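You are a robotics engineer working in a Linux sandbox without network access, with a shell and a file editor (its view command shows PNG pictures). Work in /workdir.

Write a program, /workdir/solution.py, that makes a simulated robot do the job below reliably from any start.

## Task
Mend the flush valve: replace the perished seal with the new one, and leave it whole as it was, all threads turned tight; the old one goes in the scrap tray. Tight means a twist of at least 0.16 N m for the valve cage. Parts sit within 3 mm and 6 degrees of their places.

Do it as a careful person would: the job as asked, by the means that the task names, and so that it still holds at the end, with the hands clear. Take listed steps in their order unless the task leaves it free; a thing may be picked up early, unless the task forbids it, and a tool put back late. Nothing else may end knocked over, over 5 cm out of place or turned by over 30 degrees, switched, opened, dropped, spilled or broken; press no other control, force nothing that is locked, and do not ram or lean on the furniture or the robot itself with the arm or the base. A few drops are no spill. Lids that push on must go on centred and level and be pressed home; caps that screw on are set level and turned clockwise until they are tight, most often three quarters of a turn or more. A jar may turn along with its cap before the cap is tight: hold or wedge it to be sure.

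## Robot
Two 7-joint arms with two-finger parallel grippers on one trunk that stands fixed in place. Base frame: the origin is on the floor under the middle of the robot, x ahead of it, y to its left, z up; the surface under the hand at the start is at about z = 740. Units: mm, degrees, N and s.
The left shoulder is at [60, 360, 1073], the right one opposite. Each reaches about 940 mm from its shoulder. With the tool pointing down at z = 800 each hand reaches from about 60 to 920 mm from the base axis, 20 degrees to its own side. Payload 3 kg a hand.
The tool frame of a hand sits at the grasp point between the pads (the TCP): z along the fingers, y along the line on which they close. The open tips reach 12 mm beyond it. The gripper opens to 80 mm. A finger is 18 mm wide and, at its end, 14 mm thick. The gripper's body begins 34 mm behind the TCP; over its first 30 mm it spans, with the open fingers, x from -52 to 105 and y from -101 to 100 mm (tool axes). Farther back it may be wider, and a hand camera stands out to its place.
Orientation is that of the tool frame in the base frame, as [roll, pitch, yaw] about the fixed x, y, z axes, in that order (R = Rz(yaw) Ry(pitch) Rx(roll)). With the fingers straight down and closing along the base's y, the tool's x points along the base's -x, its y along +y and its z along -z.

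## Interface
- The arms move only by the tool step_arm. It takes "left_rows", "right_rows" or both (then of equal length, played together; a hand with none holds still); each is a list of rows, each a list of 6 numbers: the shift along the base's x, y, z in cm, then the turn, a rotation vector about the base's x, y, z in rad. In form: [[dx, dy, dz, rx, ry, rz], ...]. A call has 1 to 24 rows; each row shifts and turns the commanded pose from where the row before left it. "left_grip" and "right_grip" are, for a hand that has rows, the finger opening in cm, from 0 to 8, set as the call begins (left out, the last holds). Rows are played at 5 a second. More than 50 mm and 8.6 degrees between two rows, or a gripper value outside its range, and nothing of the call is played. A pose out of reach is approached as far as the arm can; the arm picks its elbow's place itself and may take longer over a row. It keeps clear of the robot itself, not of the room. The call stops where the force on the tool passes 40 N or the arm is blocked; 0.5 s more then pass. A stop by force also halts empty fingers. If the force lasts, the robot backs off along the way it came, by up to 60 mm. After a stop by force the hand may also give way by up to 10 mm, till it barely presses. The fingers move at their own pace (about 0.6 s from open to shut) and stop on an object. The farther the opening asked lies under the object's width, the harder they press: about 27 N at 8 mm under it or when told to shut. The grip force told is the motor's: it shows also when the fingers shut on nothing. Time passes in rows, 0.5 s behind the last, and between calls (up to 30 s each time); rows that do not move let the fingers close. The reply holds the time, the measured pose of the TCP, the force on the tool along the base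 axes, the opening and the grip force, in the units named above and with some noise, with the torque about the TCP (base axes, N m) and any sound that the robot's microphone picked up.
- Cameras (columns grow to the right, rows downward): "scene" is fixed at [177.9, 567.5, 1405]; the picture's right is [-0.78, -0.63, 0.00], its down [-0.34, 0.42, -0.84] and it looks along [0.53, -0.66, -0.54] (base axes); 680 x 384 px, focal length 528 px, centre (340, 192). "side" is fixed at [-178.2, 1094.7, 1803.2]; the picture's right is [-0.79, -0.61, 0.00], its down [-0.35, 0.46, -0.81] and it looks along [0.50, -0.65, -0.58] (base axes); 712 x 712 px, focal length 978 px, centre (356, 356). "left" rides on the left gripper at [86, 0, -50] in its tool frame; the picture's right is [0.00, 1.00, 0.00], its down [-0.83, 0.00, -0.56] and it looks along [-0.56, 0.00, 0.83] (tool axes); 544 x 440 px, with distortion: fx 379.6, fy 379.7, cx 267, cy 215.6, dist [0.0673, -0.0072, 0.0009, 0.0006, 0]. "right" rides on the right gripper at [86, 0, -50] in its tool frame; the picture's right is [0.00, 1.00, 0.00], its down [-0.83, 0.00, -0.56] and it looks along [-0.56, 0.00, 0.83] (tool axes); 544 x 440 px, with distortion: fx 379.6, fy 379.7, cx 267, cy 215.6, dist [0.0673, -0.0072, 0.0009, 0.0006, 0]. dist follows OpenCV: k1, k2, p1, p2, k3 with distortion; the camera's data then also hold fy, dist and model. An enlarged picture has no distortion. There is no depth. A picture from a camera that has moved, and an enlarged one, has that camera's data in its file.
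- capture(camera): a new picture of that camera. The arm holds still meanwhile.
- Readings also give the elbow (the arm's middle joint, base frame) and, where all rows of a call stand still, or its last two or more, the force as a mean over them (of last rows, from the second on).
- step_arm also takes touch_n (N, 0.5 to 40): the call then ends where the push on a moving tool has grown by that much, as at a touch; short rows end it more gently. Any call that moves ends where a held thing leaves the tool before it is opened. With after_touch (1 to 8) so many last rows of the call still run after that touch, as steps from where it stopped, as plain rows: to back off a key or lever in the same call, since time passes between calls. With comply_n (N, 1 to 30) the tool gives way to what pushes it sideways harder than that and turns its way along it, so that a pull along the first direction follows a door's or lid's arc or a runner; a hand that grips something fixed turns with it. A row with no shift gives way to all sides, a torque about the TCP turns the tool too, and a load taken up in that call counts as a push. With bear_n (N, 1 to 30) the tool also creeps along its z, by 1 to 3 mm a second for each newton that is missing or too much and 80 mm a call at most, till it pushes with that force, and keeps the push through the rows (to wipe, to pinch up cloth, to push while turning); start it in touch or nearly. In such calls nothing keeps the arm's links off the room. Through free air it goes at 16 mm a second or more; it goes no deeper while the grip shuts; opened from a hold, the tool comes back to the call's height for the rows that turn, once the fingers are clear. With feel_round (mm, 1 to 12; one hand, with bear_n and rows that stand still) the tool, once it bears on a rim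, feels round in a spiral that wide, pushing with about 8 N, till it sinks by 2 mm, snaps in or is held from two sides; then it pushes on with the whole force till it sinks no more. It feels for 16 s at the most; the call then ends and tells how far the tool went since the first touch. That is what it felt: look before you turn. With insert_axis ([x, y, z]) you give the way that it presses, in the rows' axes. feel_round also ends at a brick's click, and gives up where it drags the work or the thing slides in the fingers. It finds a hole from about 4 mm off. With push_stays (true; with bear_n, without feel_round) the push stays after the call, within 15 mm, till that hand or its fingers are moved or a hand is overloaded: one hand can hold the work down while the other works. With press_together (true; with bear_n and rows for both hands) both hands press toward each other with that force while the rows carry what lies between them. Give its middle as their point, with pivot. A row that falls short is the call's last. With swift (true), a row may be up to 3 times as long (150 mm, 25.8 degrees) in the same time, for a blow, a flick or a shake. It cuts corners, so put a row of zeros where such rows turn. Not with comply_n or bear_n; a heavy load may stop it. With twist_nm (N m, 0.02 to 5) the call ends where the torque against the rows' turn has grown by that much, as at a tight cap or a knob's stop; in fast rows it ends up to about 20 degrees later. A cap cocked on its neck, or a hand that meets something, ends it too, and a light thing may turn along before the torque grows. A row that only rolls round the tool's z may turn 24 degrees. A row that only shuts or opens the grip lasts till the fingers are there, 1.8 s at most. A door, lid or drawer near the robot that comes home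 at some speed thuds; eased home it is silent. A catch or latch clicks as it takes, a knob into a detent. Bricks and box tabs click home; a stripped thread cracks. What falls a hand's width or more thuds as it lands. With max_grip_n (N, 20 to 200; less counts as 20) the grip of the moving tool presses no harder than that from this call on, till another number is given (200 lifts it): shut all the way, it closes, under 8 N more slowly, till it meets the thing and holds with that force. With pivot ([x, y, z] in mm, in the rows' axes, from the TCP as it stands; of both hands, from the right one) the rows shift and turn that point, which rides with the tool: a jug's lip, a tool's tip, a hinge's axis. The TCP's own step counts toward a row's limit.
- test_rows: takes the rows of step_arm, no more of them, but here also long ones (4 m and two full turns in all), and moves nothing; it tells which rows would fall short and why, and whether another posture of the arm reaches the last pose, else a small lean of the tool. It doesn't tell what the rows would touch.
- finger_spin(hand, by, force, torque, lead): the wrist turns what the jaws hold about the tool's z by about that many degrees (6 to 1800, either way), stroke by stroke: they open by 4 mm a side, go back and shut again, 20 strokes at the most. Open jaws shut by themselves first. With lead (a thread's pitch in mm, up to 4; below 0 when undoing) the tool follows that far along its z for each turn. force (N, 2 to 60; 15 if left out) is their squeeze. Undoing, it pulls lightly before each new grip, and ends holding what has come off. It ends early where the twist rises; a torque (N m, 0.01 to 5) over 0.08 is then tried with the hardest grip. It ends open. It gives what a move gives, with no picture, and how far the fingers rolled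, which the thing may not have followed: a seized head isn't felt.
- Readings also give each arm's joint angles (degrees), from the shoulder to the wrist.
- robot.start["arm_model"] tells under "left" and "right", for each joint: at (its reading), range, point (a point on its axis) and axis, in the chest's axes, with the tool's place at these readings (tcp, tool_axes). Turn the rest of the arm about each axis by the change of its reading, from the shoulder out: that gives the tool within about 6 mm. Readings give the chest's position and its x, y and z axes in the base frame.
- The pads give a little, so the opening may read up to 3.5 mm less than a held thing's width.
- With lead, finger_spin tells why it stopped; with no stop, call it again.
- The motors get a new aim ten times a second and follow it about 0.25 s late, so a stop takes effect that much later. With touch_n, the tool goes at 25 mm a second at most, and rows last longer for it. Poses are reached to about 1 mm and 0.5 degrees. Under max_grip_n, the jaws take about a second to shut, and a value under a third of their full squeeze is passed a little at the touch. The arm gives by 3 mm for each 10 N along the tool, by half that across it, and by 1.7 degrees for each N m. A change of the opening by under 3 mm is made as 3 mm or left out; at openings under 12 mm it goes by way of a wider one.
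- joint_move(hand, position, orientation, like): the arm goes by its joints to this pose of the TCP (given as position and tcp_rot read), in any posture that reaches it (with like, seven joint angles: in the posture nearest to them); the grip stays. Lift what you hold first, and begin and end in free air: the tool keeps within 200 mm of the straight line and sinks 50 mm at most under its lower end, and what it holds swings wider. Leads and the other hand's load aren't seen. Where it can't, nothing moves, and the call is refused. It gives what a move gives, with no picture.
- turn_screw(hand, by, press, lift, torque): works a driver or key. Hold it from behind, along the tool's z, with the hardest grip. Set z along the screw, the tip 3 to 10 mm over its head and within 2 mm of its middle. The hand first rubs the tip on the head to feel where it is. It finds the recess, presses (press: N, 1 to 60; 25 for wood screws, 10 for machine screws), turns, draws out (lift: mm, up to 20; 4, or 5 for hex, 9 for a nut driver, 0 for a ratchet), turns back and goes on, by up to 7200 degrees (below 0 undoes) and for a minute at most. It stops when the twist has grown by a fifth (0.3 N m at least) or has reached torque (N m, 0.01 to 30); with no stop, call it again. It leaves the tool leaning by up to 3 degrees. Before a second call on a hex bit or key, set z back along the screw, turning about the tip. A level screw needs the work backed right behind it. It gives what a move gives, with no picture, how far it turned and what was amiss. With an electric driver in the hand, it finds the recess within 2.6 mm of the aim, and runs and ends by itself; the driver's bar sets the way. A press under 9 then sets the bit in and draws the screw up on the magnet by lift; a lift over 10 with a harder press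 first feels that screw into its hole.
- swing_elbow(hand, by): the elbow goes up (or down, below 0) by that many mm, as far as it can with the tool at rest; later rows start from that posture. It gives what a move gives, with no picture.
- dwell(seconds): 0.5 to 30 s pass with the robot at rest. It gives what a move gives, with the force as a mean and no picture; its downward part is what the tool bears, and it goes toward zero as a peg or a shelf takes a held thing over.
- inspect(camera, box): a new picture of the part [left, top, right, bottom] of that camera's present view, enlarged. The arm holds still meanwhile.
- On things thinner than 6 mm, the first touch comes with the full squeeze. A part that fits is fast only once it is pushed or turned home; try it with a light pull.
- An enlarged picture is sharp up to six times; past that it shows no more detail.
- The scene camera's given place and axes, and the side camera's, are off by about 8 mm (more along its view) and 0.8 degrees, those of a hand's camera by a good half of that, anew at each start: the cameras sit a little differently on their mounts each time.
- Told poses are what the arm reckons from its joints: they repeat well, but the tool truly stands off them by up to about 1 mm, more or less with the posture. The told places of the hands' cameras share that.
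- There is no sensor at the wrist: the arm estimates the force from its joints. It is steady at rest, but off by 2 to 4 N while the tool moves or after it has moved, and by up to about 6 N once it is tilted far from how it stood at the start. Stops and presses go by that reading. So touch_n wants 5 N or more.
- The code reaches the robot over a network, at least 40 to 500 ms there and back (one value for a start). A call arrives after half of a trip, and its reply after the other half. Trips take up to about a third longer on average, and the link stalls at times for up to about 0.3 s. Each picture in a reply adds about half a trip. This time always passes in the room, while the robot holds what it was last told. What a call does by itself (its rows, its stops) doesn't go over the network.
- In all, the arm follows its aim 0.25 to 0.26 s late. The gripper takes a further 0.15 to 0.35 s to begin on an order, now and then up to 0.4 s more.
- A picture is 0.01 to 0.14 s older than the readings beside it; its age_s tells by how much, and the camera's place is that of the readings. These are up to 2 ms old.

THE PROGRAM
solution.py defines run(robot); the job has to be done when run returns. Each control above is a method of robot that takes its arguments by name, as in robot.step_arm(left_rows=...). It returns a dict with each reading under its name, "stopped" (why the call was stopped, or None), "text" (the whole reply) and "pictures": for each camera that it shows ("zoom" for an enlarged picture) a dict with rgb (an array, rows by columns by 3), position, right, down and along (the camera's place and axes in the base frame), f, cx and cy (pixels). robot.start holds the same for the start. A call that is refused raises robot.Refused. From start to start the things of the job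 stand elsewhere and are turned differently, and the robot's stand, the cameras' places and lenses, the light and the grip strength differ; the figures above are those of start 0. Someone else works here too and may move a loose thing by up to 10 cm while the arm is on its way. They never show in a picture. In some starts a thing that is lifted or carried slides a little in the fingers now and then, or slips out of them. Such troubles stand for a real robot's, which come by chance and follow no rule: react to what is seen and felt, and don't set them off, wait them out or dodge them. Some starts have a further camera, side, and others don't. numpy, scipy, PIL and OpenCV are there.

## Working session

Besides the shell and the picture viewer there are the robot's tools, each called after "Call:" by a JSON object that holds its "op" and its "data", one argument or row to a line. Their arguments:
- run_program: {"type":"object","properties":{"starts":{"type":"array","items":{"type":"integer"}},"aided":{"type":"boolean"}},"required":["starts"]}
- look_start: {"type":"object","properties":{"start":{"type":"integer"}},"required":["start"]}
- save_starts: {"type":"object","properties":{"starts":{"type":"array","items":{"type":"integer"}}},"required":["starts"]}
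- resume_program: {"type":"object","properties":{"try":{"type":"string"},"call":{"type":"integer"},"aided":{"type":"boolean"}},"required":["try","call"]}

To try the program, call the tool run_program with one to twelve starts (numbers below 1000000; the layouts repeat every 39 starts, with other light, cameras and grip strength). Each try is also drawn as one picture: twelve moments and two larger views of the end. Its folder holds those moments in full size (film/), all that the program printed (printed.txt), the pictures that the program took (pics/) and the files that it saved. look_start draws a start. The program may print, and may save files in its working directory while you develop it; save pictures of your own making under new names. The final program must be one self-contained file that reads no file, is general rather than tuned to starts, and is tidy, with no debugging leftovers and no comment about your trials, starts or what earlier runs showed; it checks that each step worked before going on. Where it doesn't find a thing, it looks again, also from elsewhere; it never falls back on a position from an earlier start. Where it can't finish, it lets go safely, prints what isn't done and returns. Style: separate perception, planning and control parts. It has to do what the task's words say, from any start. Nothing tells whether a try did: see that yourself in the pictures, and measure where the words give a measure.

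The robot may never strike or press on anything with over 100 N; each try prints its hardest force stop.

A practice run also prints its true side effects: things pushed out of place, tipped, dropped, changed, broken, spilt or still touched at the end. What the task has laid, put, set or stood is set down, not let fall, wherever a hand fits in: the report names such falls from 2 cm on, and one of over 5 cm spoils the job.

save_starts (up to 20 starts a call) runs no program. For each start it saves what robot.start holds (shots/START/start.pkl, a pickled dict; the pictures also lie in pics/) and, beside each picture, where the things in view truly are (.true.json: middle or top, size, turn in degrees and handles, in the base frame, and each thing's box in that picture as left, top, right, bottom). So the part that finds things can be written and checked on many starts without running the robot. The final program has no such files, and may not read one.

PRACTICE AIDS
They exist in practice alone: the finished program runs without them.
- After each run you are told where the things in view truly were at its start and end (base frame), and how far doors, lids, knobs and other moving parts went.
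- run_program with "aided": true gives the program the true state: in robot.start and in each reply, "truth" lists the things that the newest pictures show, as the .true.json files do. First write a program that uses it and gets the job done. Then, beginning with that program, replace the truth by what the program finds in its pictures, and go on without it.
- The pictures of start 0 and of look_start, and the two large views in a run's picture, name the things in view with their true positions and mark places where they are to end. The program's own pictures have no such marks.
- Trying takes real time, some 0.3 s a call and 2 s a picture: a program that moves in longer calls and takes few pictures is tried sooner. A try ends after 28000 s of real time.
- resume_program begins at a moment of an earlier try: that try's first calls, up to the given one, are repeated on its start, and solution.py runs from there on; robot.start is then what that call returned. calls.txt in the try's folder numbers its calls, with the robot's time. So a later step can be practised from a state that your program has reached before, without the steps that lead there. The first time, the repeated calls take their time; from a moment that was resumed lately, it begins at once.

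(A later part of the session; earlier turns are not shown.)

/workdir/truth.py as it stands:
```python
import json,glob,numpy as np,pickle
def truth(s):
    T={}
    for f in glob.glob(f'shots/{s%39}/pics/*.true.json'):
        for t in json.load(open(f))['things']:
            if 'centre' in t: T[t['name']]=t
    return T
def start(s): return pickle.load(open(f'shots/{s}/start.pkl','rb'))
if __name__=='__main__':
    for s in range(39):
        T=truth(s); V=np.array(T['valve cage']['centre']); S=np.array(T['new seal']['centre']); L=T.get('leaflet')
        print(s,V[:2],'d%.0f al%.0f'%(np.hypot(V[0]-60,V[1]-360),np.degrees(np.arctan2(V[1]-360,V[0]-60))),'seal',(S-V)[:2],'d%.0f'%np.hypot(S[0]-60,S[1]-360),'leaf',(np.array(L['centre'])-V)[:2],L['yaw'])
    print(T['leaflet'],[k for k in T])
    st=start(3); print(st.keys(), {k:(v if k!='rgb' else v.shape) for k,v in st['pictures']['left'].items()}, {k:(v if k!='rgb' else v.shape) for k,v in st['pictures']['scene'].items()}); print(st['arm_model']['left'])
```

```bash
cd /workdir && cat src/d_control.py; cat src/z_debug.py; ls exp; cat exp/drops.py
```

```text
# -------------------------------------------------------------------- control

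STILL = np.zeros(6)

# Joint angles that pick the arm's posture, with the tool down and with it level.
POSTURES = {("left", "down"): [0, 20, 0, 100, 0, 60, 0], ("left", "level"): [-15, 40, 40, 110, 115, 50, 10],
            ("right", "down"): [0, 0, 0, 110, 0, 70, 10], ("right", "level"): [60, 15, -18, 125, -125, 60, -28]}


class Link:
    """The robot with its latest readings."""

    def __init__(self, robot):
        self.robot, self.readings = robot, robot.start

    def call(self, name, **arguments):
        try:
            reply = getattr(self.robot, name)(**arguments)
        except self.robot.Refused as refusal:
            raise Trouble(f"{name} was refused: {refusal}") from refusal
        self.readings = {**self.readings, **reply}
        return reply


class Arm:
    """One arm with its hand and its camera."""

    def __init__(self, link, side):
        self.link, self.side = link, side
        self.model = link.readings["arm_model"][side]
        self.reach = Reach(np.add(link.readings["chest position"], self.model["point"][0]))
        self.gains, self.mount = white_balance(link.readings["pictures"][side]), np.zeros(6)

    def read(self, name):
        return np.array(self.link.readings[f"{self.side}_{name}"], float)

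    @property
    def pose(self):
        return Pose(self.read("position"), Rotation.from_euler("xyz", self.read("tcp_rot"), degrees=True))

    @property
    def width(self):
        return float(self.read("width"))

    @property
    def closing_line(self):
        return self.pose.rotation.apply([0, 1, 0])

    def look(self):
        """A picture from the hand's camera, once the arm has settled."""
        self.link.call("dwell", seconds=0.5)
        return View(self.link.call("capture", camera=self.side)["pictures"][self.side], self.gains, self.mount)

    def way_to(self, goal):
        """Shift and rotation vector from the present pose to another, the way round that the wrist allows."""
        now = self.pose
        turn = (goal.rotation * now.rotation.inv()).as_rotvec()
        wrist_axis = now.rotation.apply(np.dot(self.model["tool_axes"], self.model["axis"][-1]))
        lowest, highest = self.model["range"][-1]
        wrist_angle = self.read("joint angles")[-1] + np.degrees(turn @ wrist_axis)
        if np.linalg.norm(turn) > 1.5 and not lowest < wrist_angle < highest:
            turn *= 1 - 2 * np.pi / np.linalg.norm(turn)
        return np.r_[goal.position - now.position, turn]

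    def play(self, rows, opening=None, **guards):
        """Play rows of shifts and rotation vectors; returns why they were stopped, or None."""
        arguments = {f"{self.side}_rows": (np.array(rows) / [10, 10, 10, 1, 1, 1]).tolist(), **guards}
        if opening is not None:
            arguments[f"{self.side}_grip"] = opening / 10
        return self.link.call("step_arm", **arguments)["stopped"]

    def grip(self, opening, most=200):
        self.play([STILL], opening, max_grip_n=most)

    def feels_seal(self):
        """Whether a squeezed seal pushes back on the fingers."""
        self.link.call("dwell", seconds=0.5)
        return self.width > SEAL_SQUEEZE - 6 and self.read("grasp_force") > 2

    def move(self, goal, opening=None, step=40.0, **guards):
        """Set out straight for a pose; returns why the hand was stopped, or None."""
        way = self.way_to(goal)
        count = int(max(np.linalg.norm(way[:3]) / step, np.degrees(np.linalg.norm(way[3:])) / 8)) + 1
        for done in range(0, count, 24):
            stop = self.play([way / count] * min(24, count - done), opening, **guards)
            if stop:
                return stop
        return None

    def go(self, goal, opening=None, step=40.0, within=3.0):
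        """Go straight to a pose through free air, and make sure of the arrival."""
        force = self.read("force")
        for _ in range(4):
            stop = self.move(goal, opening, step)
            if stop and "left the tool" in stop:
                print(f"Something has slipped from the {self.side} hand.")
            elif stop:
                raise Trouble(f"the {self.side} arm was stopped: {stop}")
            way = self.way_to(goal)
            miss, twist = np.linalg.norm(way[:3]), np.degrees(np.linalg.norm(way[3:]))
            if miss <= within and twist < 2 or np.linalg.norm(self.read("force") - force) > 14:
                break
        if miss > max(within, 3) or twist > 4:
            raise Trouble(f"the {self.side} arm falls {miss:.0f} mm short of a pose")

    def rise_to(self, z):
        if self.pose.position[2] < z - 20:
            self.move(raised(self.pose, z - self.pose.position[2]))

    def feel_way(self, goal, touch):
        """Go gently to a pose; tells whether it was reached without meeting anything firm."""
        for _ in range(5):
            before = np.linalg.norm(self.way_to(goal)[:3])
            stop = self.move(goal, step=4, touch_n=touch)
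            left = np.linalg.norm(self.way_to(goal)[:3])
            if not stop or left < 2.5:
                return True
            if before - left < 4 or "limit" in stop:
                break
        return False

    def change_posture(self, goal, posture):
        """Go by the joints to a pose in free air, or to one a little higher, with the tool down or level."""
        with warnings.catch_warnings():
            warnings.simplefilter("ignore")  # a level tool has no unique roll and yaw
            angles = goal.rotation.as_euler("xyz", degrees=True).tolist()
        outward = heading_vector(self.reach.bearing(goal.position))
        for out, up in ((0, 0), (40, 30), (80, 60), (0, 90), (140, 100), (-60, 60)):
            with suppress(Trouble):
                stop = self.link.call("joint_move", hand=self.side, orientation=angles,
                                      position=(goal.position + out * outward + up * UP).tolist(),
                                      like=POSTURES[self.side, posture])["stopped"]
                break
        else:
            raise Trouble(f"the {self.side} arm finds no way to hold its tool {posture}")
        if stop:
            raise Trouble(f"the {self.side} arm was stopped: {stop}")

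    def let_go(self):
        """Set down whatever the hand holds, open it, and take it back and up."""
        if self.width < 58:
            self.move(Pose(at(self.pose.position, TABLE + 14), self.pose.rotation), step=5, touch_n=8)
        self.grip(min(self.width + 14, 80))
        if self.pose.position[2] < OVERHEAD - 40:
            position, rotation = self.pose
            self.move(Pose(position - 90 * rotation.apply(UP), rotation), step=20)
            self.rise_to(OVERHEAD)


class Wrench:
    """The left hand turning the cage from the side, stroke by stroke."""

    STROKE, OPEN = 47.0, 72.0

    def __init__(self, arm, axis):
        self.arm, self.axis = arm, axis
        self.anticlockwise_end = arm.reach.bearing(axis) - 8
        self.clockwise_end = self.anticlockwise_end - self.STROKE
        self.middle = self.clockwise_end + 20
        self.drift = np.zeros(6)
        self.thread = 0.0  # the angle it took to get the cage off

    def pose(self, heading, back=0.0, z=CAGE_GRIP):
        return side_pose(self.axis, heading, z, back)

    def stand_by(self):
        """Come level in front of the cage."""
        self.arm.rise_to(OVERHEAD + 20)
        self.arm.change_posture(self.pose(self.middle, 140, OVERHEAD + 10), "level")
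        self.arm.go(self.pose(self.middle, 90), opening=78, step=30)

    def engage(self, heading):
        self.arm.go(self.pose(self.middle), step=15)
        self.arm.go(self.pose(heading), within=1)
        self.drift = np.zeros(6)

    def withdraw(self):
        self.arm.grip(78)
        self.arm.go(self.pose(self.middle))
        self.arm.go(self.pose(self.middle, 90), step=25)

    def leave(self):
        self.arm.go(self.pose(self.middle, 140, OVERHEAD + 10))
        self.arm.change_posture(rest_pose(self.arm.reach), "down")

    def turning(self, angle, count):
        """Rows that turn by an angle and follow the thread."""
        return [np.array([0, 0, THREAD_PITCH * angle / 360, 0, 0, np.radians(angle)]) / count] * count

    def check_hold(self):
        if abs(self.arm.width - CAGE_WIDTH) > 4:
            raise Trouble("the fingers did not close on the cage")

    def stroke(self, angle):
        """Shut the fingers and turn; returns why the hand was stopped, or None."""
        stop = self.arm.play([STILL] * 4 + self.turning(angle, 7), opening=0)
        self.check_hold()
        return stop

    def rewind(self, heading, lead_in=0.0):
        """Open the fingers and swing back, the last bit the way the next stroke will go.

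        A hand that grips cannot tell where it would stand free, so the place is
        corrected by what was left over after the last swing.
        """
        goal = self.pose(heading)
        way = np.r_[self.drift[:5], self.arm.way_to(goal)[5] - np.radians(lead_in)]
        count = int(abs(np.degrees(way[5])) / 8) + 1
        rows = [STILL] * 4 + [way / count] * count + (self.turning(lead_in, 2) if lead_in else [])
        if self.arm.play(rows, opening=self.OPEN):
            self.arm.go(goal)
        self.drift = self.arm.way_to(goal)

    def comes_up(self):
        """Whether the gripped cage follows a light pull."""
        z = self.arm.pose.position[2]
        self.arm.play([np.r_[2 * UP, 0, 0, 0]] * 2 + [STILL])
        rise = self.arm.pose.position[2] - z
        self.arm.play([np.r_[-2 * UP, 0, 0, 0]] * 2)
        return rise > 3

    def unscrew(self):
        """Turn the cage off its thread and hardly farther, so that it will come tight facing as it did."""
        self.engage(self.clockwise_end)
        self.arm.grip(0)
        self.check_hold()
        first, turned = (self.arm.closing_line[:2], self.arm.pose.position[:2]), 0.0
        for count in range(1, 31):
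            before = self.arm.pose.rotation
            self.stroke(np.clip(abs(THREAD_ANGLE - turned), 6, self.STROKE))
            turned += np.degrees((self.arm.pose.rotation * before.inv()).magnitude())
            if count == 1:
                self.feel_axis(first, (self.arm.closing_line[:2], self.arm.pose.position[:2]))
            if (count >= 8 or self.thread) and self.comes_up():
                self.thread = self.thread or turned
                return
            self.rewind(self.clockwise_end)
        raise Trouble("the cage does not come off its thread")

    def feel_axis(self, *grips):
        """Each grip centres the hand on the cage along its closing line; two give the axis."""
        lines = np.array([line for line, _ in grips])
        if abs(np.linalg.det(lines)) > 0.5:
            felt = np.linalg.solve(lines, [line @ place for line, place in grips])
            if apart(felt, self.axis) < 5:
                self.axis = at(felt, TABLE)

    def twist_held(self):
        """Turn a little more and let go; returns the twist that the cage bore, in N m."""
        self.arm.play(self.turning(-3, 3) + [STILL] * 3)
        loaded = self.arm.read("moment")[2]
        self.arm.play([STILL] * 6, opening=self.OPEN)
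        return loaded - self.arm.read("moment")[2]

    def tighten(self, thread):
        """Screw the cage down, briskly at first and by feel toward the end of its thread."""
        self.engage(self.anticlockwise_end)
        twist = 0.0
        for _ in range(30):
            brisk = thread > 150
            thread -= self.STROKE
            if brisk:
                if self.stroke(-self.STROKE):
                    thread = 0
            else:
                self.arm.grip(0, most=25)  # the fingers slip before the thread is strained
                self.check_hold()
                stop = self.arm.play(self.turning(-self.STROKE, 20), twist_nm=0.5)
                before, twist = twist, self.twist_held() if stop or thread < 10 else 0.0
                if twist > 0.5 or min(before, twist) > 0.3:
                    return
            self.rewind(self.anticlockwise_end, lead_in=0 if thread > 150 else -3)
        raise Trouble("the cage does not come tight")




# ---- development only
_run = run
def run(robot):
    import functools, traceback, time, json
    np.set_printoptions(precision=2, suppress=True, linewidth=250)
    log = open('log.txt', 'w', buffering=1); state = {'n': 0, 't': 0}
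    def short(x):
        if isinstance(x, Pose): return f"P{x.position}"
        if isinstance(x, Grip):
            y = x.pose.rotation.apply([0, 1, 0]); return f"G{x.pose.position}h{np.degrees(np.arctan2(-y[0], y[1])):.0f}t{x.tilt}"
        if isinstance(x, Fit): return f"F{x.centre}lean{np.degrees(np.arccos(min(1,x.normal[2]))):.1f}e{x.error:.2f}"
        if isinstance(x, (list, tuple)): return '(' + ','.join(short(e) for e in x) + ')'
        if isinstance(x, float): return f"{x:.2f}"
        if isinstance(x, (View, Outline, Landmark, Terrain, Reach, Arm)): return ''
        return str(x)
    def wrap(owner, name, enter=False):
        f = owner[name] if isinstance(owner, dict) else getattr(owner, name)
        @functools.wraps(f)
        def g(*a, **k):
            if enter: print(f"== {name} (call {state['n']}, t={state['t']})", file=log)
            r = f(*a, **k)
            if name == 'calibrate': r2 = f"{a[0][:3]}{np.degrees(a[0][3:])}" + ''.join(f" {m.centre}x{len(m.outlines)}" for m in a[1])
            else: r2 = short(r)
            if not enter or r is not None: print(f"   -> {name}: {r2}", file=log)
            return r
        if isinstance(owner, dict): owner[name] = g
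        else: setattr(owner, name, g)
    for n in ('fit_ring', 'calibrate', 'spot_seal', 'spot_tray', 'spot_on_valve', 'plan_grip', 'plan_slide', 'plan_rest', 'plan_park', 'rank_stop_rings', 'locate_stop_ring'): wrap(globals(), n)
    for n in DEBUG_STEPS:
        if hasattr(Job, n): wrap(Job, n, True)
    for n in ('stack_slide', 'held_offset', 'is_seated', 'put_down', 'find_on_valve'):
        if hasattr(Job, n): wrap(Job, n)
    for n in ('comes_up', 'twist_held'): wrap(Wrench, n)
    call = Link.call
    def logged(self, name, **a):
        r = call(self, name, **a); state['n'] += 1; R = self.readings; state['t'] = R['time']
        h = a.get('hand') or a.get('camera') or ('left' if 'left_rows' in a else 'right')
        if h not in ('left', 'right'): h = 'left'
        if name == 'dwell': return r
        M = Rotation.from_euler('xyz', R[h + '_tcp_rot'], degrees=True).as_matrix()
        extra = [l for l in r['text'].split('\n') if not l.startswith(('left', 'right', 'chest', 'time', 'stops so far', 'picture', 'truth'))]
        t = r.get('truth') or []
        if isinstance(t, dict): t = t.get('things', [])
        tr = {x['name']: f"{x['name'].split()[0][:3]}{x['name'].split()[-1][:4]}{x['centre']}y{x.get('yaw')}t{x.get('tilt')}".replace('.0', '').replace(' ', '') for x in t if 'centre' in x}
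        ch = [v for k, v in tr.items() if state.get(k) != v]; state.update(tr)
        g = a.get(h + '_grip')
        print(f"[{state['n']}] {R['time']} {name[:4]} {h[0]} n{len(a.get(h+'_rows',[]))}{'' if g is None else ' g%.1f'%(g*10)} p={R[h+'_position']} h={np.degrees(np.arctan2(-M[0,1],M[1,1])):.1f} tl={np.degrees(np.arccos(np.clip(-M[2,2],-1,1))):.1f} F={R[h+'_force']} Mz={R[h+'_moment'][2]} w={R[h+'_width']}/{R[h+'_grasp_force']}".replace(', ', ',')
              + (' q=' + str([round(x) for x in R[h + '_joint angles']]).replace(' ', '') if name != 'capture' else '') + ' ' + ' | '.join(extra)[:110 if name != 'capture' else 0] + ' ' + ' '.join(ch), file=log)
        return r
    Link.call = logged
    try: (globals().get('dev_run') or _run)(robot)
    except Exception: traceback.print_exc(file=log); print(traceback.format_exc()[-600:])
DEBUG_STEPS = ('survey', 'measure_valve', 'search', 'unscrew_cage', 'lift_stack', 'remove_old_seal', 'lay_aside', 'lift_off_valve', 'pick_seal', 'stand_astride', 'fetch_new_seal', 'lower_on_seat', 'return_stack', 'tighten_cage', 'scrap_old_seal', 'pass_seal', 'find_tray', 'slide_out', 'lift_off_rim')
askew.py
b_voxel.txt
capture_range.py
drops.py
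e1.py
e1_body.py
e2.py
model.py
pinch.py
resumed.py
rim.py
slide.py
stick.py
under.py


DROPS = [(12, -12, 55), (-32, 0, 40), (30, -30, 30), (0, 36, 35), (-25, -35, 35), (36, 8, 35), (-48, 25, 50), (-6, 4, 70), (-40, -65, 40)]


def dev_run(robot):
    import json
    job = Job(robot); job.survey(); job.open_valve(); arm = job.left; records = []; out = []
    def true():
        t = arm.link.readings.get('truth'); t = t.get('things') if isinstance(t, dict) else t
        x = next((x for x in t if x['name'] == 'perished seal'), None)
        return x and (np.array(x['centre'], float), x.get('tilt'))
    def observe():
        job.refresh(); found = None; shots = []
        for pose in job.poses_over_valve():
            job.travel(arm, pose, opening=80); view = arm.look(); found = true() or found
            shots.append(view.told_position.tolist())
        if found is None:
            job.search(arm, OLD, job.valve - [100, 0, 0]); found = true()
        records.append(dict(shots=shots, mount=arm.mount.tolist(), valve=job.valve.tolist(), true=found and found[0].tolist(), tilt=found and found[1]))
        json.dump(records, open('drops.json', 'w'))
        return found
    state = {}
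    def drop(arm_, kind, tilt):
        dx, dy, dz = state['drop']; job.refresh()
        grip = plan_grip(job.terrain, arm.reach, job.seat + [dx, dy, dz], [tilt], SEAT_HEADING) or plan_grip(job.terrain, arm.reach, job.seat + [dx, dy, 75], [tilt], SEAT_HEADING)
        job.travel(arm, grip.pose, step=25); arm.grip(64); arm.go(raised(arm.pose, 30)); return True
    job.lay_aside = drop
    k = int(robot.start['left_position'][0] * 7) % len(DROPS)
    found = observe()
    for n in range(7):
        state['drop'] = DROPS[(k + n) % len(DROPS)]
        if found is None: out.append('lost'); break
        place = found[0]
        try:
            if place[2] < 750:
                job.lying[OLD] = at(place, SEAL_ON_TABLE); tilt = job.pick_seal(arm, OLD)
                if tilt is None: out.append('nopick'); break
                drop(arm, OLD, tilt)
            elif not job.lift_off_valve(OLD, place): out.append('miss')
        except Trouble as e: out.append(str(e)[:40]); break
        found = observe()
        out.append(found and (tuple(int(v) for v in np.round(found[0] - job.valve)), found[1]))
    print(str(out).replace(' ', ''))
```

```bash
cd /workdir && cat src/b_perception.py
```

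```text
# ----------------------------------------------------------------- perception

def white_balance(picture):
    """Gains for red, green and blue that give the commonest colour, the table's, its usual tint."""
    log = np.log(cv2.GaussianBlur(np.asarray(picture["rgb"], np.float32), (0, 0), 2) + 8)
    casts = (log - log[..., 1:2] - TABLE_TINT)[..., ::2].reshape(-1, 2)
    edges = np.arange(-0.305, 0.31, 0.01)
    counts = ndimage.gaussian_filter(np.histogram2d(*casts.T, bins=[edges, edges])[0], 3)
    red, blue = edges[list(np.unravel_index(np.argmax(counts), counts.shape))] + 0.005
    return np.exp([-red, 0, -blue]).astype(np.float32)


class View:
    """A picture with its camera; mount is the correction of the camera's told pose."""

    def __init__(self, picture, gains, mount=None):
        self.mount = np.zeros(6) if mount is None else mount
        self.told_position = np.array(picture["position"], float)
        self.told_axes = np.column_stack([picture[k] for k in ("right", "down", "along")])
        self.focal = float(picture["f"])
        self.lens = np.array([[self.focal, 0, picture["cx"]],
                              [0, picture.get("fy", self.focal), picture["cy"]], [0, 0, 1]], float)
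        self.distortion = np.array(picture.get("dist", np.zeros(5)), float)
        self.rgb = cv2.GaussianBlur(np.asarray(picture["rgb"], np.float32), (0, 0), 0.8)
        self.glare = self.rgb.min(axis=2) > 240
        self.rgb *= gains
        self.log = np.log(self.rgb + 8)

    def pose(self, mount=None):
        mount = self.mount if mount is None else mount
        return (self.told_position + self.told_axes @ mount[:3],
                self.told_axes @ Rotation.from_rotvec(mount[3:]).as_matrix())

    def rays(self, pixels):
        """Directions through pixels, in the camera's own frame."""
        if len(pixels) == 0:
            return np.zeros((0, 3))
        pixels = np.asarray(pixels, float).reshape(-1, 1, 2)
        flat = cv2.undistortPoints(pixels, self.lens, self.distortion)[:, 0]
        return np.column_stack([flat, np.ones(len(flat))])

    def places(self, pixels, z):
        """Where the rays through pixels meet the height z."""
        eye, axes = self.pose()
        way = self.rays(pixels) @ axes.T
        return eye + way * ((z - eye[2]) / np.minimum(way[:, 2], -1e-3))[:, None]

    def project(self, points):
        eye, axes = self.pose()
        local = (points - eye) @ axes
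        depth = np.maximum(local[..., 2], 0.7 * np.hypot(local[..., 0], local[..., 1]) + 1e-6)
        x, y = local[..., 0] / depth, local[..., 1] / depth
        k1, k2, p1, p2, k3 = self.distortion
        r2 = x * x + y * y
        gain = 1 + r2 * (k1 + r2 * (k2 + r2 * k3))
        bent = np.stack([x * gain + 2 * p1 * x * y + p2 * (r2 + 2 * x * x),
                         y * gain + p1 * (r2 + 2 * y * y) + 2 * p2 * x * y], -1)
        return bent * np.diag(self.lens)[:2] + self.lens[:2, 2]

    def sample(self, image, points, outside=0.0):
        """The values of an image of this view at a two-dimensional array of points."""
        pixels = self.project(points).astype(np.float32)
        return cv2.remap(image.astype(np.float32), pixels, None, cv2.INTER_LINEAR,
                         borderMode=cv2.BORDER_CONSTANT, borderValue=outside)

    def pixels_per_mm(self, point):
        return self.focal / np.linalg.norm(self.told_position - point)

    def coloured_like(self, ring):
        """Mask of the pixels that have a ring's colour."""
        others = np.delete(self.log, ring.channel, axis=2).max(axis=2)
        return (self.log[..., ring.channel] - others > ring.purity).astype(np.uint8)

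    def bare_table(self):
        """Mask of the pixels that have the greenish colour of the table top."""
        red, green, blue = cv2.split(cv2.GaussianBlur(self.log, (0, 0), 1.5))
        tint = green - red
        greenish = (tint > np.percentile(tint, 75) - 0.085) & (blue - green < 0.12)
        mask = greenish & (green > np.median(green[greenish]) - 0.7) & ~self.glare
        _, labels, stats, _ = cv2.connectedComponentsWithStats(mask.astype(np.uint8))
        return mask & (stats[:, cv2.CC_STAT_AREA] > 3000)[labels]


def grid(centre, half, cell, z):
    """A square of points at height z; the first index runs along x."""
    steps = np.arange(-half, half + cell / 2, cell)
    x, y = np.meshgrid(centre[0] + steps, centre[1] + steps, indexing="ij")
    return np.stack([x, y, np.full_like(x, z)], -1)


def disc(radius):
    return cv2.getStructuringElement(cv2.MORPH_ELLIPSE, (2 * radius + 1, 2 * radius + 1))


def is_free(view, spot, radius):
    """Whether the view shows bare table all round a spot."""
    points = grid(spot, radius, 3.0, TABLE)
    inside = np.linalg.norm(points - at(spot, TABLE), axis=-1) <= radius
    return view.sample(view.bare_table(), points)[inside].mean() > 0.97


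def spot_stop_rings(view):
    """Places of the green things that are as wide as the stop ring, the likeliest first."""
    mask = view.coloured_like(STOP_RING)
    count, labels = cv2.connectedComponents(cv2.dilate(mask, disc(3)))
    found = []
    for label in range(1, count):
        pixels = np.argwhere((labels == label) & (mask > 0))[:, ::-1]
        if len(pixels) < 12:
            continue
        places = view.places(pixels, STOP_RING_HEIGHT)
        middle = places.mean(axis=0)
        across = np.cross(UP, middle - view.pose()[0])
        width = np.ptp(places @ across) / (np.linalg.norm(across) + 1e-9)
        if 31 < width < 52:
            found.append((abs(width - 2 * STOP_RING.outer), middle))
    return [middle for _, middle in sorted(found, key=lambda f: f[0])]


def rank_stop_rings(views):
    """Places of the stop ring as guessed from several views; the best agreed and nearest first."""
    guesses = [guess for view in views for guess in spot_stop_rings(view)]
    ranked = []
    for guess in sorted(guesses, key=lambda g: (-sum(apart(g, o) < 55 for o in guesses), g[0])):
        if all(apart(guess, other) > 55 for other in ranked):
            ranked.append(np.median([o for o in guesses if apart(guess, o) < 55], axis=0))
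    return ranked


def spot_seal(view, kind, z, near, within=400.0):
    """Place of the red new seal or the brown old one, lying flat at height z, or None.

    Either is a ring that is warmer in colour than its hole and its surroundings.
    """
    cell = 2.0
    points = grid(near, within + 44, cell, z + SEAL.height / 2)
    warmth = view.log[..., 0] - (view.log[..., 1] + view.log[..., 2]) / 2
    usual = float(np.median(warmth))
    if kind is OLD:
        warmth[cv2.dilate(view.coloured_like(SEAL), disc(4)) > 0] = usual
    top_view = view.sample(warmth, points, outside=usual)
    x, y, _ = np.moveaxis(grid((0, 0), 42, cell, 0), -1, 0)
    radius, angle = np.hypot(x, y), np.arctan2(y, x)

    def mean_over(region):
        return cv2.filter2D(top_view, -1, (region / region.sum()).astype(np.float32))

    wall = (radius > 20.5) & (radius < 26.5)
    sector = np.floor(angle * 4 / np.pi).astype(int) % 8
    sectors = np.sort([mean_over(wall & (sector == k)) for k in range(8)], axis=0)
    ground = np.maximum(mean_over(radius < 12), mean_over((radius > 35) & (radius < 41)))
    score = sectors[1:5].mean(axis=0) - ground
    score[np.linalg.norm(points[..., :2] - near[:2], axis=-1) > within] = 0
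    best = np.unravel_index(np.argmax(score), score.shape)
    if score[best] < kind.warmth:
        return None
    peak = (score > 0.9 * score[best]) & (np.linalg.norm(points - points[best], axis=-1) < 8)
    return at(points[peak].mean(axis=0), z)


def mask_on_valve(view, kind, valve):
    """Mask of the pixels that have a seal's colour, as against the valve's pale plate."""
    red_seal = view.coloured_like(SEAL)
    if kind is NEW:
        return red_seal
    colour = cv2.GaussianBlur(view.log, (0, 0), 1.2)
    plate = np.median(view.sample(colour, grid(valve, 50, 4.0, PLATE[2])), axis=(0, 1))
    red, green, blue = cv2.split(colour - plate)
    brown = (3 * (red - blue) - green > 0.5) & (red > green - 0.05) & (red > blue + 0.03)
    return brown & (cv2.dilate(red_seal, disc(4)) == 0)


def ring_pattern(slant, heading, cell):
    """Weights in space that are positive in a slanting seal's wall, and negative in its hole and round it."""
    normal = np.cos(np.radians(slant)) * UP + np.sin(np.radians(slant)) * heading_vector(heading)
    offsets = np.array([grid((0, 0), 13 * cell, cell, z) for z in cell * np.arange(-13, 14)])
    level = np.abs(offsets @ normal) < SEAL.height / 2
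    radius = np.linalg.norm(np.cross(offsets, normal), axis=-1)
    wall = level & (radius > SEAL.inner) & (radius < SEAL.outer)
    beside = level & ((radius < 14) | (radius > 32) & (radius < 38))
    return (wall / wall.sum() - beside / beside.sum()).astype(np.float32)


def spot_on_valve(views, kind, valve):
    """Middle of a seal that lies or leans on the open valve, or None; its shape must fit all the views."""
    cell = 3.0
    layers = np.array([grid(valve, 165, cell, z) for z in np.arange(TABLE - 10, SEAL_ON_SEAT + 35, cell)])
    masks = [mask_on_valve(view, kind, valve) for view in views]
    coloured = np.mean([[view.sample(mask, layer) for layer in layers] for view, mask in zip(views, masks)], axis=0)
    match = np.zeros_like(coloured)
    for slant, heading in [(0, 0), *product((20, 40, 60), range(0, 360, 30))]:
        match = np.maximum(match, signal.fftconvolve(coloured, ring_pattern(slant, heading, cell), mode="same"))
    middle = layers[np.unravel_index(np.argmax(match), match.shape)]
    off_plate = max(max(low - x, x - high) for x, (low, high) in zip(middle - valve, PLATE[:2]))
    return middle if match.max() > 0.4 and off_plate < SEAL.outer and middle[2] > TABLE + 14 else None


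Tray = namedtuple("Tray", "middle heading")  # of its long sides


def spot_tray(view, near):
    """The dark scrap tray, or None; it has table all round it."""
    points = grid(near, 400, 2.0, TABLE + 12)
    table = view.bare_table()
    dark = view.log[..., 1] < np.median(view.log[..., 1][table]) - 0.35
    mask = (view.sample(dark & ~table, points) > 0.5).astype(np.uint8)
    mask = cv2.morphologyEx(mask, cv2.MORPH_CLOSE, disc(2))
    trimmed = [cv2.morphologyEx(mask, cv2.MORPH_OPEN, disc(r)) for r in (2, 5)]  # the wider cuts a seal off
    contours = [c for t in trimmed for c in cv2.findContours(t, cv2.RETR_EXTERNAL, cv2.CHAIN_APPROX_SIMPLE)[0]]
    bare, best, most = view.sample(table, points), None, 0.6
    for contour in contours:
        corners = points[contour[:, 0, 1], contour[:, 0, 0], :2].astype(np.float32)
        middle, (length, breadth), heading = cv2.minAreaRect(corners)
        if length < breadth:
            length, breadth, heading = breadth, length, heading + 90
        excess = np.subtract((length, breadth), TRAY_SIZE)
        if np.all((excess > -10) & (excess < 30)) and cv2.contourArea(corners) > 0.8 * length * breadth:
            inside = cv2.drawContours(np.zeros_like(mask), [contour], 0, 1, cv2.FILLED)
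            share = bare[cv2.dilate(inside, disc(10)) > cv2.dilate(inside, disc(4))].mean()
            if share > most:
                best, most = Tray(at(middle, TABLE), heading), share
    return best


def beyond_rim(tray, place):
    """How far a place lies outside the tray's rim, lengthwise and crosswise."""
    return np.abs([(place - tray.middle) @ heading_vector(tray.heading + t) for t in (0, 90)]) - np.divide(TRAY_SIZE, 2)


def shows_seal_in_tray(view, tray):
    place = spot_seal(view, OLD, SEAL_IN_TRAY, tray.middle, 100)
    return place is not None and beyond_rim(tray, place).max() < -24


class Outline:
    """The edges of a green or red ring in one view, traced near where it is expected."""

    def __init__(self, view, ring, centre, slack, hole=False):
        self.view, self.ring = view, ring
        rim = [centre + heading_vector(a) * (ring.outer + slack) + UP * z * (ring.height + slack) / 2
               for a in range(0, 360, 15) for z in (-1, 1)]
        region = np.zeros(view.log.shape[:2], np.uint8)
        cv2.fillConvexPoly(region, cv2.convexHull(view.project(np.array(rim)).astype(np.int32)), 1)
        mask = cv2.morphologyEx(region * view.coloured_like(ring), cv2.MORPH_OPEN, disc(1))
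        contours, family = cv2.findContours(mask, cv2.RETR_CCOMP, cv2.CHAIN_APPROX_NONE)
        self.outer = self.inner = np.zeros((0, 3))
        if not contours:
            return
        points = np.vstack(contours)[:, 0]
        hull = cv2.convexHull(points)
        on_hull = [cv2.pointPolygonTest(hull, (float(u), float(v)), True) < 1.2 for u, v in points]
        self.outer = self._trace(points[on_hull])
        holes = [c for c, links in zip(contours, family[0])
                 if links[3] >= 0 and cv2.contourArea(c) > 0.05 * cv2.contourArea(hull)]
        if hole and holes:
            self.inner = self._trace(max(holes, key=cv2.contourArea)[:, 0])

    def _trace(self, pixels):
        """Rays through the points near these pixels where the ring's colour has half faded."""
        rows, columns = self.view.log.shape[:2]
        pixels = pixels[np.all((pixels > 5) & (pixels < [columns - 6, rows - 6]), axis=1)]
        colour = 1.5 * self.view.rgb[..., self.ring.channel] - 0.5 * self.view.rgb.sum(axis=2)
        slopes = np.gradient(cv2.GaussianBlur(colour, (0, 0), 1.5))
        outward = -np.column_stack([s[pixels[:, 1], pixels[:, 0]] for s in slopes[::-1]])
        outward /= np.linalg.norm(outward, axis=1, keepdims=True) + 1e-9
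        steps = np.arange(-3.375, 5.5, 0.25)
        line = pixels[:, None] + outward[:, None] * steps[:, None]
        profile = ndimage.map_coordinates(colour, [line[..., 1], line[..., 0]], order=1, mode="nearest")
        inside, outside = profile[:, :4].mean(axis=1)[:, None], profile[:, -4:].mean(axis=1)[:, None]
        share = np.clip((profile - outside) / np.maximum(inside - outside, 1), 0, 1)
        return self.view.rays(pixels + outward * (-3.5 + 0.25 * share.sum(axis=1))[:, None])

    def is_whole(self, centre):
        """Whether enough of the ring shows to measure it."""
        return len(self.outer) > 1.8 * self.ring.outer * self.view.pixels_per_mm(centre)

    def misfit(self, centre, frame=np.eye(3), mount=None, growth=0.0):
        """Distances of the edges from those of a ring at centre; frame maps into the ring's axes."""
        eye, axes = self.view.pose(mount)
        eye = frame @ (eye - centre)

        def cuts(rays, half):
            way = rays @ (frame @ axes).T
            return [eye[:2] + way[:, :2] * ((z - eye[2]) / way[:, 2])[:, None] for z in (half, -half)]

        top, bottom = cuts(self.outer, self.ring.height / 2)
        chord = bottom - top
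        share = np.clip(-(top * chord).sum(axis=1) / ((chord * chord).sum(axis=1) + 1e-9), 0, 1)
        errors = np.linalg.norm(top + chord * share[:, None], axis=1) - self.ring.outer - growth
        if len(self.inner):
            ends = cuts(self.inner, self.ring.height / 2 - self.ring.chamfer)
            errors = np.r_[errors, np.linalg.norm(ends, axis=2).max(axis=0) - self.ring.inner + growth]
        return errors


Fit = namedtuple("Fit", "centre normal error")


def robust_fit(misfits, start, spread):
    """Unknowns, each near zero within its spread, for which several outlines fit best.

    misfits gives the errors of each outline in pixels; stray edges count for less and less.
    """
    def residuals(x, tolerance):
        damped = [np.sign(e) * tolerance * np.sqrt(np.log1p((e / tolerance) ** 2) * 30 / len(e)) for e in misfits(x)]
        return np.concatenate([0.5 * x / spread] + damped)

    for tolerance in (6.0, 2.0, 0.8):
        start = least_squares(residuals, start, x_scale=spread, args=(tolerance,), max_nfev=25).x
    return start


def fit_ring(outline, centre, loose=(10, 10, 0.01), lean=0.01, squeeze=None):
    """Pose of a traced ring, or None where too little of it shows.

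    loose and lean are how far its place and its slant may differ from the expected ones;
    squeeze is the direction in which the fingers flatten it, and their opening.
    """
    if not outline.is_whole(centre):
        return None
    way, width = squeeze or (UP, 2 * outline.ring.outer)
    spread = np.r_[loose, np.radians([lean, lean]), 0.1 if squeeze else 1e-4]

    def errors(x):
        stretch = np.eye(3) + np.outer(way, way) * (2 * outline.ring.outer / width - 1 + x[5])
        return outline.misfit(centre + x[:3], Rotation.from_rotvec([x[3], x[4], 0]).as_matrix().T @ stretch)

    x = robust_fit(lambda x: [errors(x) * outline.view.pixels_per_mm(centre)], np.zeros(6), spread)
    return Fit(centre + x[:3], Rotation.from_rotvec([x[3], x[4], 0]).apply(UP),
               float(np.percentile(np.abs(errors(x)), 70)))


class Landmark:
    """A ring that stood still while one camera saw it from several places."""

    def __init__(self, ring, centre, loose=10.0):
        self.ring, self.outlines = ring, []
        self.centre, self.expected = np.array(centre), np.array(centre)
        self.spread = np.array([loose, loose, 0.5, 0.1])

    def add(self, view, slack):
        """Trace the ring in one more view; tells whether it was there."""
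        outline = Outline(view, self.ring, self.centre, slack + 4, hole=self.ring is SEAL)
        fit = fit_ring(outline, self.centre, loose=(10, 10, 3))
        if fit is None or fit.error > 1.5 or apart(fit.centre, self.centre) > slack:
            return False
        self.outlines.append(outline)
        return True


def calibrate(mount, landmarks):
    """Adjust a camera's mount, and the landmarks' centres, till all its views agree."""
    spread = np.concatenate([[3.5] * 3, np.radians([0.3] * 3)] + [m.spread for m in landmarks])

    def misfits(x):
        return [outline.misfit(mark.expected + own[:3], mount=x[:6], growth=own[3])
                * outline.view.pixels_per_mm(mark.expected)
                for mark, own in zip(landmarks, x[6:].reshape(-1, 4)) for outline in mark.outlines]

    start = np.concatenate([mount] + [np.r_[m.centre - m.expected, 0] for m in landmarks])
    x = robust_fit(misfits, start, spread)
    mount[:] = x[:6]
    for mark, own in zip(landmarks, x[6:].reshape(-1, 4)):
        mark.centre = mark.expected + own[:3]


def locate_stop_ring(view, expected, loose=(0.4, 0.4, 20)):
    """Middle of the stop ring if it stands upright near the expected place, else None."""
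    fit = fit_ring(Outline(view, STOP_RING, expected, 16), expected, loose)
    if fit is None or fit.error > 1.5 or np.any(np.abs(fit.centre - expected) > np.add(loose, 3)):
        return None
    return fit.centre


def is_real_seal(view, place):
    """Whether a red ring has the seal's size and lies on the table; a printed one does not."""
    fit = fit_ring(Outline(view, SEAL, place, 10, hole=True), place, loose=(10, 10, 1))
    return fit is not None and fit.error < 2.0 and apart(fit.centre, place) < 8
```

```bash
cd /workdir && sed -n 1,200p mock.py | cut -c1-220
```

```text
"""Offline stand-in for the robot: perfect moves, simple renderer, crude contacts. mock.py [-e EVENT] starts..."""
import sys,os,time,io,contextlib,importlib.util
import numpy as np,cv2
from scipy.spatial.transform import Rotation as Ro
from truth import truth,start
from kin import Kin
spec=importlib.util.spec_from_file_location('sol','/workdir/solution.py'); S=importlib.util.module_from_spec(spec); spec.loader.exec_module(S)
U=np.array([0,0,1.])
LEAF={0:(1039,16,-91),12:(1021,110,-89),13:(1068,161,-92),21:(953,150,-88),23:(921,65,-93),24:(940,-26,-90),26:(980,172,-85),29:(1074,23,-77),33:(921,-48,-101),6:(911,233,-96),7:(1047,-21,-87)}
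class Refused(Exception): pass
class Mock:
    Refused=Refused
    def __init__(m,s,events=()):
        m.s=s; m.rng=np.random.default_rng(s); st=start(s%39); T=truth(s); m.events=list(events); m.notes=[]
        m.V=np.r_[T['stop ring']['centre'][:2],740.]; m.leaf=T.get('leaflet') or (lambda l:dict(centre=[l[0],l[1],873],yaw=l[2]))(LEAF.get(s%39,(m.V[0]+290,m.V[1]+60,-90)))
        m.seal={'new':np.r_[T['new seal']['centre'][:2],744.5],'old':m.V+60.5*U}; m.tray=m.V+[-25,-270,0]
        m.thread=0.; m.stack=None; m.t=0; m.n=0; m.moment=0; m.stackslid=0
        m.p={h:np.array(st[h+'_position'],float) for h in('left','right')}; m.R={h:Ro.from_euler('xyz',st[h+'_tcp_rot'],degrees=True) for h in m.p}
        m.w={h:80. for h in m.p}; m.held={h:None for h in m.p}; m.off={}; m.wr={'left':0,'right':0}
        m.kin={h:Kin(st,h) for h in m.p}; m.reach={h:S.Reach(np.add(st['chest position'],st['arm_model'][h]['point'][0])) for h in m.p}
        m.mount={h:np.r_[m.rng.normal(0,[2.5,2.5,4]),np.radians(m.rng.normal(0,.3,3))] for h in m.p}
        m.cam=st['pictures']['left']; K=np.array([[m.cam['f'],0,m.cam['cx']],[0,m.cam['fy'],m.cam['cy']],[0,0,1]])
        px=np.stack(np.meshgrid(np.arange(544.),np.arange(440.)),-1).reshape(-1,1,2); f=cv2.undistortPoints(px,K,np.array(m.cam['dist']))[:,0]
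        m.rays=np.c_[f,np.ones(len(f))].astype(np.float32)
        m.start=dict(st); m.start['pictures']=dict(st['pictures'],left=m.render('left'),right=m.render('right'))
    def note(m,x):
        if not m.notes or m.notes[-1][1]!=x: m.notes.append((m.n,x))
    def solids(m):
        V=m.V; L=[('box',V+[-58,-116,0],V+[58,62,31],(225,215,210)),('cyl',V+23.5*U,34,0,47,(215,208,200)),('cyl',V+28*U,22,0,56,(215,208,200)),('cyl',V+31.5*U,18.5,12,63,(215,208,200)),('cyl',V+[0,-80,73.5],11,0,147,(20
        t=m.tray
        L+=[('box',t+a,t+b,(45,43,46)) for a,b in(([-50,-65,0],[50,65,4]),([-50,-65,0],[-47,65,25]),([47,-65,0],[50,65,25]),([-50,-65,0],[50,-62,25]),([-50,62,0],[50,65,25]))]
        L+=[('box',V+[200,-560,0],V+[400,-220,170],(40,60,130))]
        if m.stack is None: foot=V+(32+min(m.thread,540)/90)*U; tube=V+53*U
        else: tube=m.stack; foot=tube-35*U; foot[2]=max(foot[2],778 if np.hypot(*(tube-V)[:2])<20 else 740)
        L+=[('cyl',foot+4*U,38.5,34,8,(110,108,110),'stack'),('cyl',foot+45*U,31,0,10,(115,112,112),'stack'),('cyl',foot+70*U,27.5,0,48,(115,112,112),'stack'),('cyl',foot+102*U,20.7,13,16,(55,135,60),'stack'),('cyl',tube
        for k,c in(('new',(205,50,40)),('old',(105,82,60))):
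            A=np.eye(3)
            for h in m.p:
                if m.held[h]==k: y=m.R[h].apply([0,1,0]); A=A+np.outer(y,y)*(55.8/(m.w[h]+.3)-1)
            L.append(('cyl',m.seal[k],27.9,19,9,c,k,A))
        return L
    def render(m,h):
        R=m.R[h].as_matrix(); ax=R@np.array([[0,1,0],[-.83,0,-.56],[-.56,0,.83]]).T; ax/=np.linalg.norm(ax,axis=0); pos=m.p[h]+R@[86,0,-50]
        o=(pos+ax@m.mount[h][:3]); d=m.rays@(ax@Ro.from_rotvec(m.mount[h][3:]).as_matrix()).T.astype(np.float32)
        with np.errstate(all='ignore'):
            t=(740-o[2])/d[:,2]; t[t<0]=1e9; P=o+d*t[:,None]; on=(P[:,0]>m.V[0]-400)&(P[:,0]<m.V[0]+450)&(abs(P[:,1])<800)
            col=np.where(on[:,None],np.float32([140,160,135]),np.float32([130,125,130])); t[~on]=1e9
            def put(tt,ok,c,idx=slice(None)):
                ok=ok&(tt>0)&(tt<t[idx]); i=np.arange(len(t))[idx][ok]; t[i]=tt[ok]; col[i]=c
            if m.leaf:
                c=np.array(m.leaf['centre'],float); a=np.radians(m.leaf['yaw']); e1=np.array([np.cos(a),np.sin(a),0]); b=np.cross(U,e1); e2=b*.5+U*.866; n=np.cross(e1,e2)
                tt=((c-o)@n)/(d@n); Q=o+d*tt[:,None]-c; put(tt,(abs(Q@e1)<215)&(abs(Q@e2)<152),(225,212,200)); m.leafax=(c,e1,e2,n)
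            for s in m.solids():
                if s[0]=='box':
                    a,b=(s[1]-o)/d,(s[2]-o)/d; t0=np.minimum(a,b).max(1); put(t0,t0<np.maximum(a,b).min(1),s[3])
                else:
                    c,R0,r0,H,k=s[1:6]; A=s[7] if len(s)>7 else np.eye(3); oo=A@(o-c); v=c-o
                    idx=np.nonzero((d@v)**2>(v@v-R0**2-H*H/4-100)*(d*d).sum(1))[0]; dd=d[idx]@A.T
                    for z in(H/2,-H/2):
                        tt=(z-oo[2])/dd[:,2]; rr=np.hypot(oo[0]+dd[:,0]*tt,oo[1]+dd[:,1]*tt); put(tt,(rr<R0)&(rr>=r0+.5*(r0>0)),k,idx)
                    for r,sg,hh in((R0,-1,H/2),(r0,1,H/2-.5)):
                        a=(dd[:,:2]**2).sum(1); b=dd[:,:2]@oo[:2]; tt=(-b+sg*np.sqrt(b*b-a*(oo[:2]@oo[:2]-r*r)))/a; put(tt,abs(oo[2]+dd[:,2]*tt)<hh,np.array(k)*.85,idx)
        im=col.reshape(440,544,3); g=int(m.w[h]/2*4.5); im[345:,max(267-g-75,0):267-g]=50; im[345:,267+g:267+g+75]=50
        im=np.clip(cv2.GaussianBlur(im,(0,0),.7)+m.rng.normal(0,2,im.shape),0,255).astype(np.uint8)
        if os.environ.get('PICS'): cv2.imwrite(f'/tmp/mock/{m.s}_{m.n:03d}_{h}.png',im[::-1,::-1,::-1])
        return dict(m.cam,rgb=im,position=pos,right=ax[:,0],down=ax[:,1],along=ax[:,2])
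    def reply(m,stopped=None,**k):
        m.n+=1; r={'time':round(m.t,1),'stopped':stopped,'text':stopped or '','pictures':{},**k}
        for h in m.p:
            import warnings
            with warnings.catch_warnings():
                warnings.simplefilter('ignore'); e=m.R[h].as_euler('xyz',degrees=True)
            r.update({h+'_position':m.p[h].round(1).tolist(),h+'_tcp_rot':e.tolist(),h+'_force':[0,0,0],h+'_moment':[0,0,m.moment],h+'_width':round(m.w[h],1),h+'_grasp_force':27 if m.held[h] else 0,h+'_joint angles':[0]*
        return r
    def q7(m,h):
        y=m.R[h].apply([0,1,0]); a=(np.degrees(np.arctan2(-y[0],y[1]))-m.reach[h].bearing(m.p[h]))*(1 if h=='left' else -1)
        if m.R[h].apply(U)[2]>-.5: m.wr[h]=0; return 0
        m.wr[h]=m.wr[h]+(a-m.wr[h]+180)%360-180
        if not -205<m.wr[h]<116: m.note(h+' WRIST LIMIT')
        return m.wr[h]
    def capture(m,camera): m.t+=.3; return m.reply(pictures={camera:m.render(camera)})
    def dwell(m,seconds): m.t+=seconds; return m.reply()
    def joint_move(m,hand,position,orientation,like):
        R=Ro.from_euler('xyz',orientation,degrees=True)
        if m.kin[hand].ik(np.array(position),R.as_matrix(),like) is None: m.note('IK?')
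        m.p[hand],m.R[hand]=np.array(position),R; m.t+=3.5; m.collide(hand); return m.reply()
    def settle(m,k):
        c=m.seal[k]; d=c-m.V; e=c-m.tray
        z=800.5 if np.hypot(*d[:2])<2.5 else 802 if np.hypot(*d[:2])<30 else 775.5 if -58<d[0]<58 and -116<d[1]<62 else 748.5 if abs(e[0])<50 and abs(e[1])<65 else 744.5
        if c[2]-z>15: m.note(f'{k} fell {c[2]-z:.0f}')
        if z==802: c=m.V+d*max(1,14/np.hypot(*d[:2]))
        m.seal[k]=m.V+60.5*U if z==800.5 else np.r_[c[:2],z]
    def setgrip(m,h,w):
        k=m.held[h]
        if k:
            if k in m.seal and w>56: m.held[h]=None; m.settle(k)
            elif k=='cage' and w>56: m.held[h]=None; m.moment=0
            elif k=='tube' and w>26:
                m.held[h]=None
                if np.hypot(*(m.stack-m.V)[:2])<3 and m.stack[2]<815: m.stack=None; m.thread=min(m.thread,539)
                else: m.note('STACK DROPPED')
            else:
                if k in m.seal: m.w[h]=w
                return
        m.w[h]=w; d=m.p[h]-m.V
        if m.stack is None and np.hypot(*d[:2])<8 and 95<d[2]<120 and w<55: m.held[h]='cage'; m.w[h]=54.7
        elif m.stack is None and np.hypot(*d[:2])<8 and 150<d[2]<175 and w<25: m.held[h]='tube'; m.w[h]=24.5; m.stack=m.V+53*U; m.off[h]=m.stack-m.p[h]
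        else:
            for k,c in m.seal.items():
                l=m.R[h].inv().apply(c-m.p[h])
                if w<55 and abs(l[0])<9 and abs(l[1])<12 and -5<l[2]<15:
                    l[1]=0; m.held[h]=k; m.off[h]=l; m.w[h]=55.2 if np.hypot(*(c-m.V)[:2])<3 else w; m.asked=w
    def collide(m,h):
        P=m.p[h]+m.R[h].apply(S.HAND_UNDERSIDE*np.where(S.HAND_UNDERSIDE[:,2:]>-31,[1,1,1],1)+np.where(S.HAND_UNDERSIDE[:,2:]>-31,np.sign(S.HAND_UNDERSIDE[:,1:2])*[0,(m.w[h]-69)/2+1,0],0))
        if P[:,2].min()<739: m.note(f'{h} in table')
        for s in m.solids():
            if s[0]=='box': hit=np.all((P>s[1])&(P<s[2]),axis=1)
            else:
                if len(s)>6 and (s[6]==m.held[h] or s[6]=='stack' and m.held[h] in('cage','tube')): continue
                hit=(np.hypot(*(P-s[1])[:,:2].T)<s[2]-.5)&(abs(P[:,2]-s[1][2])<s[4]/2)
            if hit.any() and not (s[0]=='cyl' and s[2]==22 and m.held[h]): m.note(f'{h} HITS {s[0]}{(s[1]-m.V).round()}')
        if m.R[h].apply(U)[2]<-.5:
            Wp=m.reach[h].wrist_underside(S.Pose(m.p[h],m.R[h]))
            if any(((np.hypot(*(Wp-c)[:,:2].T)<r)&(Wp[:,2]<z)).any() for c,r,z in [(m.V+[0,-80,0],14,887)]+[(m.V,22,923)]*(m.stack is None)): m.note(h+' WRIST HITS')
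        if m.leaf:
            c,e1,e2,n=m.leafax; Q=P-c; k=(abs(Q@e1)<215)&(abs(Q@e2)<152)
            if k.any() and (Q[k]@n).min()<3 and (Q[k]@n).max()>-30: m.note(f'{h} HITS leaflet')
        o='left' if h=='right' else 'right'; Q=m.p[o]+m.R[o].apply(S.HAND_UNDERSIDE[::5])
        if np.linalg.norm(P[::5,None]-Q,axis=2).min()<15: m.note('HANDS MEET')
        if max(m.R[x].apply(U)[2] for x in m.p)<-.5 and np.hypot(*(m.p[h]-m.p[o])[:2])<280 and m.n>1: m.note('HANDS NEAR')
    def happen(m,h):
        for e in list(m.events):
            kind,k=e.split(':')[:2]; arg=[float(x) for x in e.split(':')[2:]]
            if kind=='move' and m.held[h] is None and k in m.seal and m.seal[k][2]<750 and np.linalg.norm(m.p[h]-m.seal[k])<arg[0]: m.seal[k]=m.seal[k]+[*arg[1:],0]
            elif kind=='move' and k=='tray' and m.held[h]=='old' and h=='right': m.tray=m.tray+[*arg[1:],0]
            elif kind=='askew' and m.held[h]==k and m.seal[k][2]>arg[0] and np.hypot(*(m.seal[k]-m.V)[:2])<5: m.held[h]=None; m.seal[k]=m.seal[k]+[*arg[1:],0]; m.settle(k)
            elif kind=='drop' and m.held[h]==k and m.seal[k][2]>arg[0] and (len(arg)<2 or h=='right'): m.held[h]=None; m.settle(k)
            elif kind=='slide' and m.held[h]==k=='tube' and m.stack[2]>840: m.off[h]=m.off[h]-arg[0]*U
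            else: continue
            m.events.remove(e); m.note('event '+e)
    def step_arm(m,left_rows=None,right_rows=None,left_grip=None,right_grip=None,touch_n=None,twist_nm=None,**k):
        h='left' if left_rows else 'right'; rows=np.array(left_rows or right_rows)*[10,10,10,1,1,1]; g=left_grip if h=='left' else right_grip
        if not 1<=len(rows)<=24 or np.linalg.norm(rows[:,:3],axis=1).max()>50 or np.linalg.norm(rows[:,3:],axis=1).max()>np.radians(8.6) or g is not None and not 0<=g<=8: raise Refused('bad rows')
        if g is not None: m.setgrip(h,g*10)
        m.t+=.8
        for r in np.repeat(rows/4,4,axis=0):
            m.t+=.05; p,R=m.p[h]+r[:3],Ro.from_rotvec(r[3:])*m.R[h]; k=m.held[h]
            if m.reach[h].stretch(S.Pose(p,R))>max(712,m.reach[h].stretch(S.Pose(m.p[h],m.R[h]))): m.note(f'{h} out of reach'); break
            if k=='cage':
                m.thread=min(m.thread+np.degrees(r[5]),560)
                if m.thread<540: p[2]=m.p[h][2]
                if m.thread<0:
                    m.thread=0; m.moment=.6
                    if twist_nm: return m.reply('twist')
            if k=='tube':
                c=p+m.off[h]
                if m.thread<540 and c[2]>813: return m.reply('touch')
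                if np.hypot(*(c-m.V)[:2])<20 and c[2]<792.5 and r[2]<0: return m.reply('touch')
                m.stack=c
            if k in m.seal:
                c=p+R.apply(m.off[h]); d=np.hypot(*(c-m.V)[:2])
                if d<30 and r[2]<0 and c[2]<806.5: return m.reply('touch')
                m.seal[k]=c; m.w[h]=55.2 if d<2 and c[2]<805.5 else min(m.w[h],m.asked)
            m.p[h],m.R[h]=p,R; m.collide(h); m.happen(h); m.q7(h)
        return m.reply()
def one(a):
    s,ev=a; os.makedirs(f'/tmp/mock/{s}',exist_ok=True); os.chdir('/workdir'); m=Mock(s,ev); os.chdir(f'/tmp/mock/{s}'); o=io.StringIO(); t=time.process_time()
    with contextlib.redirect_stdout(o): S.run(m)
    ok=m.stack is None and m.thread==0 and np.linalg.norm(m.seal['new']-m.V-60.5*U)<1 and np.linalg.norm(m.seal['old']-m.tray)<30
    seen={}
    for n,x in m.notes: seen.setdefault(x,[]).append(n)
    return f"{s} {'OK' if ok else 'FAIL'} {m.n}c {m.t:.0f}s {'' if o.getvalue().strip()=='The valve is mended.' else o.getvalue().strip()[-330:]} "+'; '.join(f'{x}@{n[0]}' for x,n in seen.items())
if __name__=='__main__':
    a=sys.argv[1:]; ev=[x for x in a if ':' in x]; ss=[int(x) for x in a if ':' not in x] or range(39)
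    from multiprocessing import Pool
    cv2.setNumThreads(1)
    with Pool(os.cpu_count(),maxtasksperchild=1) as P:
        for r in P.imap(one,[(s,ev) for s in ss]): print(r,flush=True)
```

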